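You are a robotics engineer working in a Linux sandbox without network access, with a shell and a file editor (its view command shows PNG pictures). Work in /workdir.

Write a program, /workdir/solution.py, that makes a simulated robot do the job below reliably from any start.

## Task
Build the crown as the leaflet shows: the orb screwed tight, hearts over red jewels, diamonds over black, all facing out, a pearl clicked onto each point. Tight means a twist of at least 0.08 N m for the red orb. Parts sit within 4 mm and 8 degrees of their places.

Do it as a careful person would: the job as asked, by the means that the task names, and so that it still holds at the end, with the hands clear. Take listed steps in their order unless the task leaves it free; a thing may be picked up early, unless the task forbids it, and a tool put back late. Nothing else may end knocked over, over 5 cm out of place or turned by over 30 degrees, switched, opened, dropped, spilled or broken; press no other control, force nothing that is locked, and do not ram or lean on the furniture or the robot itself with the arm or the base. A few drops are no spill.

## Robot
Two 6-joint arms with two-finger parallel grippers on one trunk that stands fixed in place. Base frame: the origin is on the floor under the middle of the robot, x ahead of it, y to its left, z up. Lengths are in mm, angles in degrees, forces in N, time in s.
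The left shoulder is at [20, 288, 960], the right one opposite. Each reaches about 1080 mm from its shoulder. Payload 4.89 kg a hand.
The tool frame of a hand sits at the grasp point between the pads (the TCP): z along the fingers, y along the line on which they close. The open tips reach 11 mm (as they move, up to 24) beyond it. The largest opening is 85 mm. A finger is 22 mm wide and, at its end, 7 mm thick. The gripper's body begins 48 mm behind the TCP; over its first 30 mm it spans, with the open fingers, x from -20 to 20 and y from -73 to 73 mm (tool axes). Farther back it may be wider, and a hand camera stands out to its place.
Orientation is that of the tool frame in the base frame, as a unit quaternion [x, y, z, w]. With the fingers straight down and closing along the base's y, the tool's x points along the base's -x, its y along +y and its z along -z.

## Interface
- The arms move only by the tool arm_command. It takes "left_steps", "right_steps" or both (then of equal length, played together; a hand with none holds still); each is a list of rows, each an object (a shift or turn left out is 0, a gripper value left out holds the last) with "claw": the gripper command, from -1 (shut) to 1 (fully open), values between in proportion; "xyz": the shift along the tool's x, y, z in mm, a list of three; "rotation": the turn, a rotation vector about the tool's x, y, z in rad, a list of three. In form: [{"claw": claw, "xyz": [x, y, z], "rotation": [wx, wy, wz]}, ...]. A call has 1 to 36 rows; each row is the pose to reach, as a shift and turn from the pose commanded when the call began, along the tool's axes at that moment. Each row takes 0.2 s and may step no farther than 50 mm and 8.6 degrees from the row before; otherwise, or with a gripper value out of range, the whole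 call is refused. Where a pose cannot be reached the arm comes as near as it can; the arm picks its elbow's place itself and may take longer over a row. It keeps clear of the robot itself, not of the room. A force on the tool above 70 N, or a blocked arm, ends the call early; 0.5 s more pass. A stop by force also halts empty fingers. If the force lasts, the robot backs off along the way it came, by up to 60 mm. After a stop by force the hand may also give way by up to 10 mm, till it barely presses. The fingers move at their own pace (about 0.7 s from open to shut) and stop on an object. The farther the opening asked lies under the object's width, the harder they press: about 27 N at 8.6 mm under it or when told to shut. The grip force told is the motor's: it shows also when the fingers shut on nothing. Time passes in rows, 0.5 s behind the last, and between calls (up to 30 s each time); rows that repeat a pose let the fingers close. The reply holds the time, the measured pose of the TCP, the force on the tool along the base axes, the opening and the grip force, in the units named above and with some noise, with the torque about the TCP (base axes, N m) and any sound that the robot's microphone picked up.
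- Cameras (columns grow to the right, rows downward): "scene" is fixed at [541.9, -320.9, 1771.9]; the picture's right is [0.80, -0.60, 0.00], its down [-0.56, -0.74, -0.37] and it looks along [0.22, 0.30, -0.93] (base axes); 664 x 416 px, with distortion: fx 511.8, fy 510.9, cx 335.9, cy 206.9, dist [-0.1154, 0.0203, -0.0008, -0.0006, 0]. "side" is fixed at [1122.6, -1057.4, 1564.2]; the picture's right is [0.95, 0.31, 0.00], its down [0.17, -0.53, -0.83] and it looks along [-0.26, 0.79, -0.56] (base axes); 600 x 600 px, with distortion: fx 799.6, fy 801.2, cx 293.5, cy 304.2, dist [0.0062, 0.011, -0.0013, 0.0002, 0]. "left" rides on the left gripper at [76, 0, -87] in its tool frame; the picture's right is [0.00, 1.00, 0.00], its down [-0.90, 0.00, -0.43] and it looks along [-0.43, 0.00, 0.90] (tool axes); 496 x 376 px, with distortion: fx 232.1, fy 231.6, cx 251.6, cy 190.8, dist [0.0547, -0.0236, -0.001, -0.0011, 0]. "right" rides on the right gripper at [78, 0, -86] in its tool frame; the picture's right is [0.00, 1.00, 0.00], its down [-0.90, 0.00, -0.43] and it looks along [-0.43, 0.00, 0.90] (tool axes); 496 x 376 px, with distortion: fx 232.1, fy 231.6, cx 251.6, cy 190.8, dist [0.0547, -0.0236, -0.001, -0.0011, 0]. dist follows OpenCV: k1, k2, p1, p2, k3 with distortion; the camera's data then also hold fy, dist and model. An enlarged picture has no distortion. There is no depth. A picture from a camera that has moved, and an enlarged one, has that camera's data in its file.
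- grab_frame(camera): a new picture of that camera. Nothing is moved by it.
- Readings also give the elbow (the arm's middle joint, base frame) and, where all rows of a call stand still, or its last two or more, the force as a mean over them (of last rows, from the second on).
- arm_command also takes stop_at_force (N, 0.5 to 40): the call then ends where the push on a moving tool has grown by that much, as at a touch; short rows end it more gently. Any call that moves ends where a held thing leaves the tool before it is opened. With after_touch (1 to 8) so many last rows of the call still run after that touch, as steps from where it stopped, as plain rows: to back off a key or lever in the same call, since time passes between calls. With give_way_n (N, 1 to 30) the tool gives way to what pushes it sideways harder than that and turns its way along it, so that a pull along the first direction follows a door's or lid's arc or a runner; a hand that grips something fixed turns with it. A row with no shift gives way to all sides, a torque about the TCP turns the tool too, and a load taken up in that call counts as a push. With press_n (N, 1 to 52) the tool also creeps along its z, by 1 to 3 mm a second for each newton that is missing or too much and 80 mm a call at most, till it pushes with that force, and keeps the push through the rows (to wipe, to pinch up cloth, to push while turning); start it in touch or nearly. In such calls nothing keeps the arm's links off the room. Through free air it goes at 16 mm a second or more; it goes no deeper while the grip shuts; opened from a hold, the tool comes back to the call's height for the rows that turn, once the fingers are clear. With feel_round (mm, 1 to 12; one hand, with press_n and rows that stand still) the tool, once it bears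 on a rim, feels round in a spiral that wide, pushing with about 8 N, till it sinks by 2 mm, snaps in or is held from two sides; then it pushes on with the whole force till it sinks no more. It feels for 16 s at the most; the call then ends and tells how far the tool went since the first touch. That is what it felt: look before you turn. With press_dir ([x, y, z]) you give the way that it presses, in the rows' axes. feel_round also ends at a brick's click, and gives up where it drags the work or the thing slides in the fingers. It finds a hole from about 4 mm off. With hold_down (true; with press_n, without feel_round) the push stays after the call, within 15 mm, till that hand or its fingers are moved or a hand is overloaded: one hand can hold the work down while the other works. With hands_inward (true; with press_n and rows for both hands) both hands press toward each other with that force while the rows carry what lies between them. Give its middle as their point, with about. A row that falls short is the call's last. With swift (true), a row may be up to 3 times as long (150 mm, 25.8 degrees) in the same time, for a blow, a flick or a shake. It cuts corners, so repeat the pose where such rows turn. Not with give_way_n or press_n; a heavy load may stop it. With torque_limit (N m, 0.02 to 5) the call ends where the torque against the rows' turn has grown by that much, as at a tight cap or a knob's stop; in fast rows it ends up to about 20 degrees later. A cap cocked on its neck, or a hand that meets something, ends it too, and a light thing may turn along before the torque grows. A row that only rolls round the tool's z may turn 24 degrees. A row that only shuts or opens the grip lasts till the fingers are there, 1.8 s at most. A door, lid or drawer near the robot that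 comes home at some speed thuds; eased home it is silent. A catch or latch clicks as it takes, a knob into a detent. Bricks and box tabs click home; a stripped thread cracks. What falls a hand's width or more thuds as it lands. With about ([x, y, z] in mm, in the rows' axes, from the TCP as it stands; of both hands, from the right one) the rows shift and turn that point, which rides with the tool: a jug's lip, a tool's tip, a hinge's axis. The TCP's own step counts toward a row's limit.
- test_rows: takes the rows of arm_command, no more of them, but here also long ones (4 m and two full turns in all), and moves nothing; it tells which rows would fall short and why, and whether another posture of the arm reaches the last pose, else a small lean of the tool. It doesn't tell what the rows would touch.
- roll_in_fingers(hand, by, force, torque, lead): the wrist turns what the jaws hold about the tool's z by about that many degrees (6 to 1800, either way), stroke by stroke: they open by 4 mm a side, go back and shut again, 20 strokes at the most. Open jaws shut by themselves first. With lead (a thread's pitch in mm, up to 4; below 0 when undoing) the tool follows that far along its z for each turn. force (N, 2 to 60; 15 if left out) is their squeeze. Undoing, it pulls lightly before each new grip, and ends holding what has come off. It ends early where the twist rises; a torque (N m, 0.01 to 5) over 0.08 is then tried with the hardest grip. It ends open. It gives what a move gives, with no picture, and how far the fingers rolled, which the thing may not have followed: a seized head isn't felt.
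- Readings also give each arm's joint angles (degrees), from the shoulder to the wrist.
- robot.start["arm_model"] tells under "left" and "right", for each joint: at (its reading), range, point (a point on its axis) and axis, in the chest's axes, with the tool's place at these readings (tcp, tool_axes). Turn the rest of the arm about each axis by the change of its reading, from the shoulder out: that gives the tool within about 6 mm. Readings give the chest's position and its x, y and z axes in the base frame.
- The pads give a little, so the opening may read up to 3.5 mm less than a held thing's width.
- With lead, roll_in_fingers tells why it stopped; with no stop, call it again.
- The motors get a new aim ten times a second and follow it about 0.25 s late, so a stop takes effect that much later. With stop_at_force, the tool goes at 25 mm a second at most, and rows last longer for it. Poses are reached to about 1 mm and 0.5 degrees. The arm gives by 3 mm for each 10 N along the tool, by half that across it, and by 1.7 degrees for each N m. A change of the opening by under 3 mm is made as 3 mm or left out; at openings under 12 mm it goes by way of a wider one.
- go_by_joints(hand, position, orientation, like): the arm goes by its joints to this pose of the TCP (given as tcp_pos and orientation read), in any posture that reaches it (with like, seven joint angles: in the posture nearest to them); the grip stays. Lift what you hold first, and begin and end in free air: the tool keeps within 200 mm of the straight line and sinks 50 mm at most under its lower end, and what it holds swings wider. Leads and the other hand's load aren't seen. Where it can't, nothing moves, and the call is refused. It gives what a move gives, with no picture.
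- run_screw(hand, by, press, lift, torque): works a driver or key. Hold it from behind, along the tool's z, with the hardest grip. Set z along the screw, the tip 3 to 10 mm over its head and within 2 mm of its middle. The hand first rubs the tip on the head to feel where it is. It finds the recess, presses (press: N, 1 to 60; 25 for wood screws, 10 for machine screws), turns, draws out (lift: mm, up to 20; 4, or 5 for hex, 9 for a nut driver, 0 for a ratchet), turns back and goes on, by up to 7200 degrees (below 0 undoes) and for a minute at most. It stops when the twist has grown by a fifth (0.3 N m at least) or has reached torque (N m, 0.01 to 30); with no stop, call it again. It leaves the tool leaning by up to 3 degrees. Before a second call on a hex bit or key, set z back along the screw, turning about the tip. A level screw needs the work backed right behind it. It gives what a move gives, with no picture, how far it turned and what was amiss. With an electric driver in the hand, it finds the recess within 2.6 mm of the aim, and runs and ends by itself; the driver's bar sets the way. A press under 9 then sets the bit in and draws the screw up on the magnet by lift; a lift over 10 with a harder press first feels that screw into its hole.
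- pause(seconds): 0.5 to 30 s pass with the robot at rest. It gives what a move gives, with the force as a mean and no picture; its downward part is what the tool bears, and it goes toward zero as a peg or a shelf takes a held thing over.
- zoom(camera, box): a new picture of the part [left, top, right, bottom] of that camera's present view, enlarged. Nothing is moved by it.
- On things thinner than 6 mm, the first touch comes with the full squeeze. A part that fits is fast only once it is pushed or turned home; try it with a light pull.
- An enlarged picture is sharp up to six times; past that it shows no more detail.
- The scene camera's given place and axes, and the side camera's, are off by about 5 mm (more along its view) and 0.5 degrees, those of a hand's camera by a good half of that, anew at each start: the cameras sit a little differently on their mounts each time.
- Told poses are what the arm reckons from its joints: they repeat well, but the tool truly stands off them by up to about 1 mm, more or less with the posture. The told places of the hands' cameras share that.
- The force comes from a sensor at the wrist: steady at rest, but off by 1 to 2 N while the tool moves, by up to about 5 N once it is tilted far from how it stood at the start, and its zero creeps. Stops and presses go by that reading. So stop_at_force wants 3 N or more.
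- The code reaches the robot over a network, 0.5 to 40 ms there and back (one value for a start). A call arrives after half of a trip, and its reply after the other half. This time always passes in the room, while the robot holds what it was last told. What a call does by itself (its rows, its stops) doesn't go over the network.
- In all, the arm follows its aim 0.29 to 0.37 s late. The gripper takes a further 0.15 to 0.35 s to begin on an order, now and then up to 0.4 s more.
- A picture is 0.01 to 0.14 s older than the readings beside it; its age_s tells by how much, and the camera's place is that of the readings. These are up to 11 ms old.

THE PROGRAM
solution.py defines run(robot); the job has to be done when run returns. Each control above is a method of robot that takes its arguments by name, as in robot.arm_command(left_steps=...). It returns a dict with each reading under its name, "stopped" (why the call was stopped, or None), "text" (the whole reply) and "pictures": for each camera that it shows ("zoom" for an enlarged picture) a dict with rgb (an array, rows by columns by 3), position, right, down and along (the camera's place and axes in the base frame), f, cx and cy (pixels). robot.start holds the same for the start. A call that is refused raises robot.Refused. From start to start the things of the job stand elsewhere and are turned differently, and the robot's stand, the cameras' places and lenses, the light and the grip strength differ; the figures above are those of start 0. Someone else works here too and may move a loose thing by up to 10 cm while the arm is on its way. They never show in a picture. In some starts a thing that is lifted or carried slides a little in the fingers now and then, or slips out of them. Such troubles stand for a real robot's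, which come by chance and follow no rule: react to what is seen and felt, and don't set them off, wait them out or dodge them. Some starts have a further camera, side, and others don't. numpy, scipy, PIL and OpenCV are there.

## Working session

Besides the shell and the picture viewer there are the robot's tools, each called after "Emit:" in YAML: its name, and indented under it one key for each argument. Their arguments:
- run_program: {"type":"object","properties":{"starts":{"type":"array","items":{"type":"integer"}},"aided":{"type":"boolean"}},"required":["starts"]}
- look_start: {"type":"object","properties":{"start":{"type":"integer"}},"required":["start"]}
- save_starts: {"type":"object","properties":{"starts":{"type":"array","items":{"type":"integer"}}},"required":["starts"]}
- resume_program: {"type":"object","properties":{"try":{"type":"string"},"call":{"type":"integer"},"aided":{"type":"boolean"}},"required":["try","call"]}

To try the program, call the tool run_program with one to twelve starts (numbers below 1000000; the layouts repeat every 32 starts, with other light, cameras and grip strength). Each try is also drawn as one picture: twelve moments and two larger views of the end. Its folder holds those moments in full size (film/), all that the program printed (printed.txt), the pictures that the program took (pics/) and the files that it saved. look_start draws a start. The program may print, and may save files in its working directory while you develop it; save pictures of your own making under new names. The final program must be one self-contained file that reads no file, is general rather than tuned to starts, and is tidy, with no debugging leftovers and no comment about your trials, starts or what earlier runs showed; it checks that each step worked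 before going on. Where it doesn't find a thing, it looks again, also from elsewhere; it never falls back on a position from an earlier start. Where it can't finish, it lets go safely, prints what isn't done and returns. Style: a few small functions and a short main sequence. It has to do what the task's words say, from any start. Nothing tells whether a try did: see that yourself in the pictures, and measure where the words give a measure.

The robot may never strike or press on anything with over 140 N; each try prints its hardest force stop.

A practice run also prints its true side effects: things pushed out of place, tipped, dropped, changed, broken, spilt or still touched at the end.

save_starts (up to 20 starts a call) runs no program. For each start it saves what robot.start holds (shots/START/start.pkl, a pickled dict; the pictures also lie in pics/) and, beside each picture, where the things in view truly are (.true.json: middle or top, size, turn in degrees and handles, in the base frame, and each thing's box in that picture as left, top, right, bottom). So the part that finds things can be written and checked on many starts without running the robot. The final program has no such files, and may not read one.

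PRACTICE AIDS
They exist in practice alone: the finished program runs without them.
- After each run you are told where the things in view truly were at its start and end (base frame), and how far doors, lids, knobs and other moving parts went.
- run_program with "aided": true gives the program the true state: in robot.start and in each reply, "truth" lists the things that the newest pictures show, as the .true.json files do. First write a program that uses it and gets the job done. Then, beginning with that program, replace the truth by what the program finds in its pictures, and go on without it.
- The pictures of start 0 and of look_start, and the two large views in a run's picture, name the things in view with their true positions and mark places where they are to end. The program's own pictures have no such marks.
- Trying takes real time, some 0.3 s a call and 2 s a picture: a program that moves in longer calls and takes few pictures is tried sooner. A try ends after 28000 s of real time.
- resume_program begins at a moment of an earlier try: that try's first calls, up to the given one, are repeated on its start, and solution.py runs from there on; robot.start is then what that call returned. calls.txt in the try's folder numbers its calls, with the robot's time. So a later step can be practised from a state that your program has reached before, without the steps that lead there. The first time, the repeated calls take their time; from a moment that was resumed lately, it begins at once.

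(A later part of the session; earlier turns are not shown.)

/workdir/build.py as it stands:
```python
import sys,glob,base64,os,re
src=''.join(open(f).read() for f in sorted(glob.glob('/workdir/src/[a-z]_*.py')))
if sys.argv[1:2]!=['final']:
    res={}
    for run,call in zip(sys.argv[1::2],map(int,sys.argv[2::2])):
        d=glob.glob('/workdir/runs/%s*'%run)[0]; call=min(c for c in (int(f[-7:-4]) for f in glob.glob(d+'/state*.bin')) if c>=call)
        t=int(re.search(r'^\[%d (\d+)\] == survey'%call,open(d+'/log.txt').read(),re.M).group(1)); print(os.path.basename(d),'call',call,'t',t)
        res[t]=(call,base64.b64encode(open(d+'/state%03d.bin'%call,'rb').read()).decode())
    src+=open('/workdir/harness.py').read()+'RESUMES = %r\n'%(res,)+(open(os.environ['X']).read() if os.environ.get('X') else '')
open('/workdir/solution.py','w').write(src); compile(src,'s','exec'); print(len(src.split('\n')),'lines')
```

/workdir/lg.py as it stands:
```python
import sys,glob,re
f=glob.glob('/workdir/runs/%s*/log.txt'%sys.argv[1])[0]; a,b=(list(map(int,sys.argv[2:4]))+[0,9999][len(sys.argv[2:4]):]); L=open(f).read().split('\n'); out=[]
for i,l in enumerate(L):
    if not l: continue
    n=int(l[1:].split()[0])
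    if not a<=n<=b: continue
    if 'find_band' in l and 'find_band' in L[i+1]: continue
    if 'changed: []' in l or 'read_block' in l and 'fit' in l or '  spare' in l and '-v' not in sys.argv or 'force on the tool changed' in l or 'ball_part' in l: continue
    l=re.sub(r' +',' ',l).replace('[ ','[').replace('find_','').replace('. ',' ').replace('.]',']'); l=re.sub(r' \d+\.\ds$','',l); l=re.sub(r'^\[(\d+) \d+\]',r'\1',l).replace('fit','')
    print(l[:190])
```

Emit:
run_program:
  starts: [1024,1025,1026,1027,1029,1030,1032,1033]
  aided: true

```text
start 1024: the program ran to its end; ended at 140 s after 47 calls; force stops 0; side effects: none; picture: runs/038_start1024/film.png
truly, at the start (base frame, mm): crown band middle [860.0, -39.0, 776.0], turned 49.0 degrees; tall heart point middle [708.0, 69.0, 799.0], turned -50.0 degrees; short diamond point middle [868.0, -245.0, 788.0], turned -45.0 degrees; tall heart point middle [816.0, 159.0, 799.0], turned -50.0 degrees; short diamond point middle [762.0, 114.0, 788.0], turned -50.0 degrees; tall heart point middle [966.0, -146.0, 799.0], turned -45.0 degrees; short diamond point middle [917.0, -196.0, 788.0], turned -45.0 degrees; pearl middle [556.0, 216.0, 750.0], turned -114.0 degrees; pearl middle [903.0, -314.0, 750.0], turned 83.0 degrees; pearl middle [603.0, 122.0, 750.0], turned -49.0 degrees; pearl middle [945.0, -259.0, 750.0], turned -121.0 degrees; pearl middle [659.0, -129.0, 750.0], turned -48.0 degrees; pearl middle [869.0, -354.0, 750.0], turned 3.0 degrees; red orb middle [698.0, -167.0, 754.0], turned -100.0 degrees; slotted block middle [762.0, 114.0, 753.0], turned -50.0 degrees
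truly, at the end (base frame, mm): crown band middle [860.0, -39.0, 776.0], turned 49.0 degrees; tall heart point middle [708.0, 69.0, 799.0], turned -50.0 degrees; short diamond point middle [868.0, -245.0, 788.0], turned -45.0 degrees; tall heart point middle [816.0, 159.0, 799.0], turned -50.0 degrees; short diamond point middle [762.0, 114.0, 788.0], turned -50.0 degrees; tall heart point middle [966.0, -146.0, 799.0], turned -45.0 degrees; short diamond point middle [917.0, -196.0, 788.0], turned -45.0 degrees; pearl middle [556.0, 216.0, 750.0], turned -114.0 degrees; pearl middle [903.0, -314.0, 750.0], turned 83.0 degrees; pearl middle [603.0, 122.0, 750.0], turned -49.0 degrees; pearl middle [945.0, -259.0, 750.0], turned -121.0 degrees; pearl middle [531.0, 7.0, 749.0], turned -165.0 degrees; pearl middle [869.0, -354.0, 750.0], turned 3.0 degrees; red orb middle [698.0, -167.0, 754.0], turned -100.0 degrees
CASE pearl 180
step 0 lean 0 err [ 0.3  1.1 -0.1] dyaw 0.0 lean 0.0/0
step 1 lean 105 err [-0.5  0.1  0.2] dyaw 0.0 lean 105.0/105
 take
    (find_point if is_point else find_ball)(hand, thing)
    ~~~~~~~~~~~~~~~~~~~~~~~~~~~~~~~~~~~~~~~^^^^^^^^^^^^^
  File "solution.py", line 1755, in g
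    try: return f(hand, thing, *more)
                ~^^^^^^^^^^^^^^^^^^^^
  File "solution.py", line 823, in find_ball
    raise Trouble(f"the {kind} is not where it was expected")
<run_path>.Trouble: the pearl is not where it was expected

start 1025: the program ran to its end; ended at 258 s after 85 calls; force stops 0; side effects: none; picture: runs/038_start1025/film.png
truly, at the start (base frame, mm): crown band middle [796.0, -54.0, 776.0], turned 123.0 degrees; tall heart point middle [748.0, 140.0, 799.0], turned -90.0 degrees; short diamond point middle [755.0, -276.0, 788.0], turned -86.0 degrees; tall heart point middle [888.0, 140.0, 799.0], turned -90.0 degrees; short diamond point middle [818.0, 140.0, 788.0], turned -90.0 degrees; tall heart point middle [895.0, -266.0, 799.0], turned -86.0 degrees; short diamond point middle [825.0, -271.0, 788.0], turned -86.0 degrees; pearl middle [929.0, 269.0, 750.0], turned -126.0 degrees; pearl middle [727.0, -349.0, 750.0], turned -100.0 degrees; pearl middle [951.0, 78.0, 750.0], turned -118.0 degrees; pearl middle [808.0, -480.0, 750.0], turned -83.0 degrees; pearl middle [698.0, 240.0, 750.0], turned 62.0 degrees; pearl middle [863.0, -369.0, 750.0], turned 79.0 degrees; red orb middle [752.0, 219.0, 754.0], turned -178.0 degrees; rib section middle [688.0, -571.0, 754.0], turned -82.0 degrees; slotted block middle [825.0, -271.0, 753.0], turned -86.0 degrees
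truly, at the end (base frame, mm): crown band middle [796.0, -54.0, 776.0], turned 123.0 degrees; tall heart point middle [748.0, 140.0, 799.0], turned -90.0 degrees; short diamond point middle [755.0, -276.0, 788.0], turned -86.0 degrees; tall heart point middle [888.0, 140.0, 799.0], turned -90.0 degrees; short diamond point middle [818.0, 140.0, 788.0], turned -90.0 degrees; tall heart point middle [895.0, -266.0, 799.0], turned -86.0 degrees; short diamond point middle [825.0, -271.0, 788.0], turned -86.0 degrees; pearl middle [929.0, 269.0, 750.0], turned -126.0 degrees; pearl middle [727.0, -349.0, 750.0], turned -100.0 degrees; pearl middle [951.0, 78.0, 750.0], turned -118.0 degrees; pearl middle [808.0, -480.0, 750.0], turned -83.0 degrees; pearl middle [698.0, 240.0, 750.0], turned 62.0 degrees; pearl middle [863.0, -369.0, 750.0], turned 79.0 degrees; red orb middle [671.0, 10.0, 759.0], turned 63.0 degrees
CASE orb 180
step 0 lean 84 err [ 1.  -0.3  1.7] dyaw 0.0 lean 83.6/83
step 1 lean 180 err [ 0.4 -0.4  1.1] dyaw 0.0 lean 180.0/180
step 2 lean 83 err [-0.7 -0.1  0.7] dyaw 0.0 lean 83.0/83
step 3 lean 0 err [ 0.2 -0.4  1.7] dyaw 0.0 lean 0.0/0

start 1026: the program ran to its end; ended at 267 s after 91 calls; force stops 0; side effects: none; picture: runs/038_start1026/film.png
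truly, at the start (base frame, mm): crown band middle [809.0, -77.0, 776.0], turned -178.0 degrees; tall heart point middle [755.0, 149.0, 799.0], turned -69.0 degrees; short diamond point middle [746.0, -244.0, 788.0], turned -91.0 degrees; tall heart point middle [886.0, 199.0, 799.0], turned -69.0 degrees; short diamond point middle [820.0, 174.0, 788.0], turned -69.0 degrees; tall heart point middle [886.0, -246.0, 799.0], turned -91.0 degrees; short diamond point middle [816.0, -245.0, 788.0], turned -91.0 degrees; pearl middle [1036.0, 9.0, 750.0], turned 51.0 degrees; pearl middle [656.0, -131.0, 750.0], turned 144.0 degrees; pearl middle [1009.0, 191.0, 750.0], turned -159.0 degrees; pearl middle [655.0, -194.0, 750.0], turned 20.0 degrees; pearl middle [809.0, 71.0, 750.0], turned 77.0 degrees; pearl middle [785.0, -310.0, 750.0], turned 34.0 degrees; red orb middle [668.0, 4.0, 754.0], turned 151.0 degrees; rib section middle [688.0, -571.0, 754.0], turned -82.0 degrees; belly section middle [803.0, -570.0, 754.0], turned -78.0 degrees
truly, at the end (base frame, mm): crown band middle [809.0, -77.0, 776.0], turned -178.0 degrees; tall heart point middle [755.0, 149.0, 799.0], turned -69.0 degrees; short diamond point middle [746.0, -244.0, 788.0], turned -91.0 degrees; tall heart point middle [886.0, 199.0, 799.0], turned -69.0 degrees; short diamond point middle [820.0, 174.0, 788.0], turned -69.0 degrees; tall heart point middle [886.0, -246.0, 799.0], turned -91.0 degrees; short diamond point middle [816.0, -245.0, 788.0], turned -91.0 degrees; pearl middle [1036.0, 9.0, 750.0], turned 51.0 degrees; pearl middle [656.0, -131.0, 750.0], turned 144.0 degrees; pearl middle [1009.0, 191.0, 750.0], turned -159.0 degrees; pearl middle [655.0, -194.0, 750.0],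 turned 20.0 degrees; pearl middle [809.0, 71.0, 750.0], turned 77.0 degrees; pearl middle [785.0, -310.0, 750.0], turned 34.0 degrees; red orb middle [691.0, 229.0, 759.0], turned 161.0 degrees
CASE orb 139
step 0 lean 83 err [0.2 0.1 1.3] dyaw 0.0 lean 83.4/83
step 1 lean 142 err [-0.4  1.4  0.9] dyaw 0.0 lean 142.4/143
step 2 lean 83 err [-1.1  0.4  1.3] dyaw 0.0 lean 83.1/83
step 3 lean 0 err [-0.4  1.1  1.1] dyaw 0.0 lean 0.0/0

start 1027: the program ran to its end; ended at 85 s after 26 calls; force stops 0; side effects: none; picture: runs/038_start1027/film.png
truly, at the start (base frame, mm): crown band middle [734.0, 4.0, 776.0], turned 162.0 degrees; tall heart point middle [729.0, 201.0, 799.0], turned -86.0 degrees; short diamond point middle [708.0, -166.0, 788.0], turned -97.0 degrees; tall heart point middle [869.0, 210.0, 799.0], turned -86.0 degrees; short diamond point middle [799.0, 206.0, 788.0], turned -86.0 degrees; tall heart point middle [847.0, -184.0, 799.0], turned -97.0 degrees; short diamond point middle [777.0, -175.0, 788.0], turned -97.0 degrees; pearl middle [848.0, 336.0, 750.0], turned 122.0 degrees; pearl middle [812.0, -364.0, 750.0], turned 85.0 degrees; pearl middle [650.0, 233.0, 750.0], turned -12.0 degrees; pearl middle [899.0, 44.0, 750.0], turned -33.0 degrees; pearl middle [751.0, 384.0, 750.0], turned 17.0 degrees; pearl middle [665.0, -331.0, 750.0], turned 151.0 degrees; red orb middle [951.0, -294.0, 754.0], turned 20.0 degrees; slotted block middle [777.0, -175.0, 753.0], turned -97.0 degrees; rib section middle [688.0, -521.0, 754.0], turned -82.0 degrees
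truly, at the end (base frame, mm): crown band middle [734.0, 4.0, 776.0], turned 162.0 degrees; tall heart point middle [729.0, 201.0, 799.0], turned -86.0 degrees; short diamond point middle [708.0, -166.0, 788.0], turned -97.0 degrees; tall heart point middle [869.0, 210.0, 799.0], turned -86.0 degrees; short diamond point middle [799.0, 206.0, 788.0], turned -86.0 degrees; tall heart point middle [847.0, -184.0, 799.0], turned -97.0 degrees; short diamond point middle [777.0, -175.0, 788.0], turned -97.0 degrees; pearl middle [848.0, 336.0, 750.0], turned 122.0 degrees; pearl middle [812.0, -364.0, 750.0], turned 85.0 degrees; pearl middle [650.0, 233.0, 750.0], turned -12.0 degrees; pearl middle [899.0, 44.0, 750.0], turned -33.0 degrees; pearl middle [751.0, 384.0, 750.0], turned 17.0 degrees; pearl middle [665.0, -331.0, 750.0], turned 151.0 degrees; red orb middle [951.0, -294.0, 754.0], turned 20.0 degrees
CASE pearl 180
step 0 lean 0 err [ 0.2 -0.5 -0.6] dyaw 0.0 lean 0.0/0
ow(*a, **k)); t0 = time.process_time(); r = f(*a, **k); x = after(r, *a, **k)
                                                            ~^^^^^^^^^
  File "solution.py", line 1344, in take
    hand, thing, expected, is_point = move.hand, move.thing, move.thing.pose, move.thing.kind in HEIGHT
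                                      ^^^^^^^^^
AttributeError: 'NoneType' object has no attribute 'hand'

start 1029: the program ran to its end; ended at 88 s after 28 calls; force stops 0; side effects: none; picture: runs/038_start1029/film.png
truly, at the start (base frame, mm): crown band middle [769.0, -62.0, 776.0], turned -33.0 degrees; tall heart point middle [599.0, 19.0, 799.0], turned -33.0 degrees; short diamond point middle [881.0, -228.0, 788.0], turned -44.0 degrees; tall heart point middle [675.0, 136.0, 799.0], turned -33.0 degrees; short diamond point middle [637.0, 77.0, 788.0], turned -33.0 degrees; tall heart point middle [979.0, -128.0, 799.0], turned -44.0 degrees; short diamond point middle [930.0, -178.0, 788.0], turned -44.0 degrees; pearl middle [372.0, 47.0, 750.0], turned 140.0 degrees; pearl middle [547.0, -215.0, 750.0], turned 135.0 degrees; pearl middle [546.0, 127.0, 750.0], turned 69.0 degrees; pearl middle [803.0, -238.0, 750.0], turned -26.0 degrees; pearl middle [468.0, -22.0, 750.0], turned 170.0 degrees; pearl middle [1068.0, -321.0, 750.0], turned 30.0 degrees; red orb middle [558.0, -94.0, 754.0], turned 175.0 degrees; slotted block middle [637.0, 77.0, 753.0], turned -33.0 degrees; leaflet middle [920.0, 178.0, 873.0], turned -47.0 degrees
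truly, at the end (base frame, mm): crown band middle [769.0, -62.0, 776.0], turned -33.0 degrees; tall heart point middle [599.0, 19.0, 799.0], turned -33.0 degrees; short diamond point middle [881.0, -228.0, 788.0], turned -44.0 degrees; tall heart point middle [675.0, 136.0, 799.0], turned -33.0 degrees; short diamond point middle [637.0, 77.0, 788.0], turned -33.0 degrees; tall heart point middle [979.0, -128.0, 799.0], turned -44.0 degrees; short diamond point middle [930.0, -178.0, 788.0], turned -44.0 degrees; pearl middle [372.0, 47.0, 750.0], turned 140.0 degrees; pearl middle [547.0, -215.0, 750.0], turned 135.0 degrees; pearl middle [529.0, 199.0, 750.0], turned 64.0 degrees; pearl middle [803.0, -238.0, 750.0], turned -26.0 degrees; pearl middle [468.0, -22.0, 750.0], turned 170.0 degrees; pearl middle [1068.0, -321.0, 750.0], turned 30.0 degrees; red orb middle [558.0, -94.0, 754.0], turned 175.0 degrees
CASE pearl 180
step 0 lean 0 err [ 0.4  0.2 -0.1] dyaw 0.0 lean 0.0/0
 take
    (find_point if is_point else find_ball)(hand, thing)
    ~~~~~~~~~~~~~~~~~~~~~~~~~~~~~~~~~~~~~~~^^^^^^^^^^^^^
  File "solution.py", line 1755, in g
    try: return f(hand, thing, *more)
                ~^^^^^^^^^^^^^^^^^^^^
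  File "solution.py", line 823, in find_ball
    raise Trouble(f"the {kind} is not where it was expected")
<run_path>.Trouble: the pearl is not where it was expected

start 1030: the program ran to its end; ended at 489 s after 165 calls; force stops 0; side effects: none; picture: runs/038_start1030/film.png
truly, at the start (base frame, mm): crown band middle [868.0, 30.0, 776.0], turned -98.0 degrees; tall heart point middle [770.0, 204.0, 799.0], turned -95.0 degrees; short diamond point middle [788.0, -194.0, 788.0], turned -91.0 degrees; tall heart point middle [910.0, 193.0, 799.0], turned -95.0 degrees; short diamond point middle [840.0, 199.0, 788.0], turned -95.0 degrees; tall heart point middle [928.0, -198.0, 799.0], turned -91.0 degrees; short diamond point middle [858.0, -196.0, 788.0], turned -91.0 degrees; pearl middle [1025.0, 267.0, 750.0], turned -91.0 degrees; pearl middle [719.0, -177.0, 750.0], turned -179.0 degrees; pearl middle [673.0, 215.0, 750.0], turned 137.0 degrees; pearl middle [776.0, -384.0, 750.0], turned 8.0 degrees; pearl middle [718.0, 17.0, 750.0], turned 178.0 degrees; pearl middle [699.0, -102.0, 750.0], turned 116.0 degrees; red orb middle [875.0, -105.0, 754.0], turned 0.0 degrees; rib section middle [688.0, -521.0, 754.0], turned -82.0 degrees; slotted block middle [840.0, 199.0, 753.0], turned -95.0 degrees
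truly, at the end (base frame, mm): crown band middle [868.0, 30.0, 776.0], turned -98.0 degrees; tall heart point middle [770.0, 204.0, 799.0], turned -95.0 degrees; short diamond point middle [788.0, -194.0, 788.0], turned -91.0 degrees; tall heart point middle [910.0, 193.0, 799.0], turned -95.0 degrees; short diamond point middle [840.0, 199.0, 788.0], turned -95.0 degrees; tall heart point middle [928.0, -198.0, 799.0], turned -91.0 degrees; short diamond point middle [858.0, -196.0, 788.0], turned -91.0 degrees; pearl middle [1025.0, 267.0, 750.0], turned -91.0 degrees; pearl middle [719.0, -177.0, 750.0], turned -179.0 degrees; pearl middle [673.0, 215.0, 750.0], turned 137.0 degrees; pearl middle [776.0, -384.0, 750.0], turned 8.0 degrees; pearl middle [669.0, 51.0, 750.0], turned -3.0 degrees; pearl middle [699.0, -102.0, 750.0], turned 116.0 degrees; red orb middle [875.0, -105.0, 754.0], turned 0.0 degrees
CASE pearl 180
step 0 lean 0 err [ 0.2 -0.3 -0.2] dyaw 0.0 lean 0.0/0
step 1 lean 71 err [ 0.5 -0.4 -0.4] dyaw 0.0 lean 70.8/71
step 2 lean 70 err [ 1.1 -0.4 -0.7] dyaw 0.0 lean 70.4/73
step 3 lean 79 err [-0.2  0.5 -0.2] dyaw 0.0 lean 79.2/82
step 4 lean 180 err [ 0.5 -0.3 -0.2] dyaw 0.0 lean 180.0/180
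step 5 lean 105 err [-0.1 -0.2 -0. ] dyaw 0.0 lean 104.9/104
step 6 lean 80 err [-0.1  0.2 -0.2] dyaw 0.0 lean 79.6/82
step 7 lean 0 err [ 0.7 -0.7 -0.2] dyaw 0.0 lean 0.0/0

start 1032: the program ran to its end; ended at 294 s after 103 calls; force stops 0; side effects: none; picture: runs/038_start1032/film.png
truly, at the start (base frame, mm): crown band middle [819.0, 54.0, 776.0], turned -7.0 degrees; tall heart point middle [743.0, 275.0, 799.0], turned -100.0 degrees; short diamond point middle [756.0, -132.0, 788.0], turned -91.0 degrees; tall heart point middle [881.0, 250.0, 799.0], turned -100.0 degrees; short diamond point middle [812.0, 262.0, 788.0], turned -100.0 degrees; tall heart point middle [896.0, -135.0, 799.0], turned -91.0 degrees; short diamond point middle [826.0, -134.0, 788.0], turned -91.0 degrees; pearl middle [653.0, 112.0, 750.0], turned -68.0 degrees; pearl middle [634.0, -56.0, 750.0], turned -165.0 degrees; pearl middle [716.0, 357.0, 750.0], turned -89.0 degrees; pearl middle [986.0, -106.0, 750.0], turned -127.0 degrees; pearl middle [911.0, 445.0, 750.0], turned 147.0 degrees; pearl middle [816.0, -270.0, 750.0], turned 34.0 degrees; red orb middle [641.0, 4.0, 754.0], turned -146.0 degrees; slotted block middle [826.0, -134.0, 753.0], turned -91.0 degrees; rib section middle [688.0, -471.0, 754.0], turned -82.0 degrees
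truly, at the end (base frame, mm): crown band middle [819.0, 54.0, 776.0], turned -7.0 degrees; tall heart point middle [743.0, 275.0, 799.0], turned -100.0 degrees; short diamond point middle [756.0, -132.0, 788.0], turned -91.0 degrees; tall heart point middle [881.0, 250.0, 799.0], turned -100.0 degrees; short diamond point middle [812.0, 262.0, 788.0], turned -100.0 degrees; tall heart point middle [896.0, -135.0, 799.0], turned -91.0 degrees; short diamond point middle [826.0, -134.0, 788.0], turned -91.0 degrees; pearl middle [653.0, 112.0, 750.0], turned -68.0 degrees; pearl middle [728.0, -272.0, 749.0], turned -171.0 degrees; pearl middle [716.0, 357.0, 750.0], turned -89.0 degrees; pearl middle [986.0, -106.0, 750.0], turned -127.0 degrees; pearl middle [911.0, 445.0, 750.0], turned 147.0 degrees; pearl middle [816.0, -270.0, 750.0], turned 34.0 degrees; red orb middle [641.0, 4.0, 754.0], turned -146.0 degrees
CASE pearl 139
step 0 lean 0 err [ 0.  -0.3 -0.1] dyaw 0.0 lean 0.0/0
step 1 lean 80 err [-0.6 -0.8 -0.3] dyaw 0.0 lean 79.8/82
step 2 lean 79 err [ 0.1  0.6 -0.2] dyaw 0.0 lean 79.2/82
step 3 lean 71 err [ 0.6  0.1 -0.2] dyaw 0.0 lean 70.9/72
step 4 lean 0 err [ 0.3  0.5 -0.2] dyaw 0.0 lean 0.0/0

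start 1033: the program ran to its end; ended at 310 s after 104 calls; force stops 0; side effects: none; picture: runs/038_start1033/film.png
truly, at the start (base frame, mm): crown band middle [913.0, 133.0, 776.0], turned 175.0 degrees; tall heart point middle [783.0, 297.0, 799.0], turned -90.0 degrees; short diamond point middle [776.0, -114.0, 788.0], turned -84.0 degrees; tall heart point middle [923.0, 297.0, 799.0], turned -90.0 degrees; short diamond point middle [853.0, 297.0, 788.0], turned -90.0 degrees; tall heart point middle [915.0, -98.0, 799.0], turned -84.0 degrees; short diamond point middle [845.0, -106.0, 788.0], turned -84.0 degrees; pearl middle [787.0, 201.0, 750.0], turned 159.0 degrees; pearl middle [884.0, -19.0, 750.0], turned 25.0 degrees; pearl middle [840.0, 393.0, 750.0], turned -135.0 degrees; pearl middle [676.0, -157.0, 750.0], turned -68.0 degrees; pearl middle [772.0, 437.0, 750.0], turned -69.0 degrees; pearl middle [974.0, -225.0, 750.0], turned -137.0 degrees; red orb middle [718.0, 113.0, 754.0], turned -89.0 degrees; slotted block middle [853.0, 297.0, 753.0], turned -90.0 degrees; slotted block middle [845.0, -106.0, 753.0], turned -84.0 degrees
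truly, at the end (base frame, mm): crown band middle [913.0, 133.0, 776.0], turned 175.0 degrees; tall heart point middle [783.0, 297.0, 799.0], turned -90.0 degrees; short diamond point middle [776.0, -114.0, 788.0], turned -84.0 degrees; tall heart point middle [923.0, 297.0, 799.0], turned -90.0 degrees; short diamond point middle [853.0, 297.0, 788.0], turned -90.0 degrees; tall heart point middle [915.0, -98.0, 799.0], turned -84.0 degrees; short diamond point middle [845.0, -106.0, 788.0], turned -84.0 degrees; pearl middle [787.0, 201.0, 750.0], turned 159.0 degrees; pearl middle [884.0, -19.0, 750.0], turned 25.0 degrees; pearl middle [840.0, 393.0, 750.0], turned -135.0 degrees; pearl middle [749.0, 51.0, 750.0], turned -144.0 degrees; pearl middle [772.0, 437.0, 750.0], turned -69.0 degrees; pearl middle [974.0, -225.0, 750.0], turned -137.0 degrees; red orb middle [718.0, 113.0, 754.0], turned -89.0 degrees
CASE pearl 139
step 0 lean 0 err [ 1.  -0.1 -0.2] dyaw 0.0 lean 0.0/0
step 1 lean 72 err [ 0.7  0.5 -0.3] dyaw 0.0 lean 71.5/72
step 2 lean 138 err [-0.2 -0.2  0.5] dyaw 0.0 lean 138.0/139
step 3 lean 71 err [ 1.3  0.2 -0.2] dyaw 0.0 lean 71.4/72
step 4 lean 0 err [ 0.3 -0.4 -0.3] dyaw 0.0 lean 0.0/0
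```

```bash
cd /workdir && python3 lg.py 038_start1024 19 60 | cut -c1-140; python3 lg.py 038_start1029 19 60 | cut -c1-140; python3 build.py; python3 unused.py
```

```text
20 007_inspect_block_block q 0.56 d [2.4 -3.9 -0.1] [0 -0 -0.2] err [1.4 -1.4 0.4] dyaw -0.2 lean 0.0/0
20 read_block 
20 -> [('heart', -140), ('diamond', -140), ('heart', -140)]
20 == survey; left: o s h h h d d d p p p p p p
25 008_ball_pearl q 0.80 err [0.3 1.1 -0.1] dyaw 0.0 lean 0.0/0
25 take 0.15 right pearl at [659.3 -127.9 750.9] tilt 38 roll -15 -> [530 10 749] tilt 52 roll -61
27 009_ball_pearl q 0.75 err [0.9 0.5 0.4] dyaw 0.0 lean 0.0/0
29 touch False off [0.1 -0.3 0.2] F [-1 1.7 -0.1] Tz -0.12 w 32.5
31 -> (True, 17.5)
31 lay_down 
35 touch True off [-0 -0 4.8] F [0.8 -0.3 0.4] Tz -0.08 w 17.5
37 == survey; left: o s h h h d d d p p p p p p
40 changed: [('pearl', [531, 7, 749], -165, 105)]
43 010_ball_pearl q 0.82 err [-0.5 0.1 0.2] dyaw 0.0 lean 105.0/105
43 take -0.50 left pearl at [531 6.3 748.9] tilt 30 roll -35 -> [470 70 749] tilt 45 roll 15
45 011_ball_pearl q 0.15 err [-0.5 0.1 0.2] dyaw 0.0 lean 105.0/105
20 007_inspect_block_block q 0.53 d [3.9 -2.5 -0 ] [0 0 1.3] err [0.3 -0.1 0.5] dyaw 0.3 lean 0.0/0
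20 read_block 
20 -> [('heart', -123), ('diamond', -123), ('heart', -123)]
20 == survey; left: o s h h h d d d p p p p p p
25 008_ball_pearl q 0.74 err [0.4 0.2 -0.1] dyaw 0.0 lean 0.0/0
25 take 0.24 left pearl at [546.4 127.2 750.9] tilt 38 roll 19 -> [470 50 749] tilt 52 roll 54
27 009_ball_pearl q 0.09 err [17.4 -71.8 -0.1] dyaw 0.0 lean 0.0/0
1822 lines
unused local run Bench
unused name FOOT_RADIUS 134
unused def __init__
unused def __init__
unused def __init__
unused def __init__
unused def __init__
unused def __init__
unused def __getattr__
cloth 4; gold 19; gleam 2; wood 3; red 5; glossy red 2; white 3; pale 2; pad 2; 
long lines [(1685, 155), (1701, 279), (1712, 169), (1720, 132), (1725, 212), (1738, 241), (1746, 201), (1749, 215), (1754, 190), (1757, 247), (1765, 153), (1775, 232), (1778, 215), (1779, 215), (1786, 269), (1787, 150), (1788, 143), (1802, 149), (1809, 129)]
longest [(18, 'settle'), (19, 'spot_things'), (20, 'outline'), (21, 'likely_slides'), (25, 'match_colour'), (26, 'screw_orb'), (26, 'take'), (27, 'find_ball')]
```

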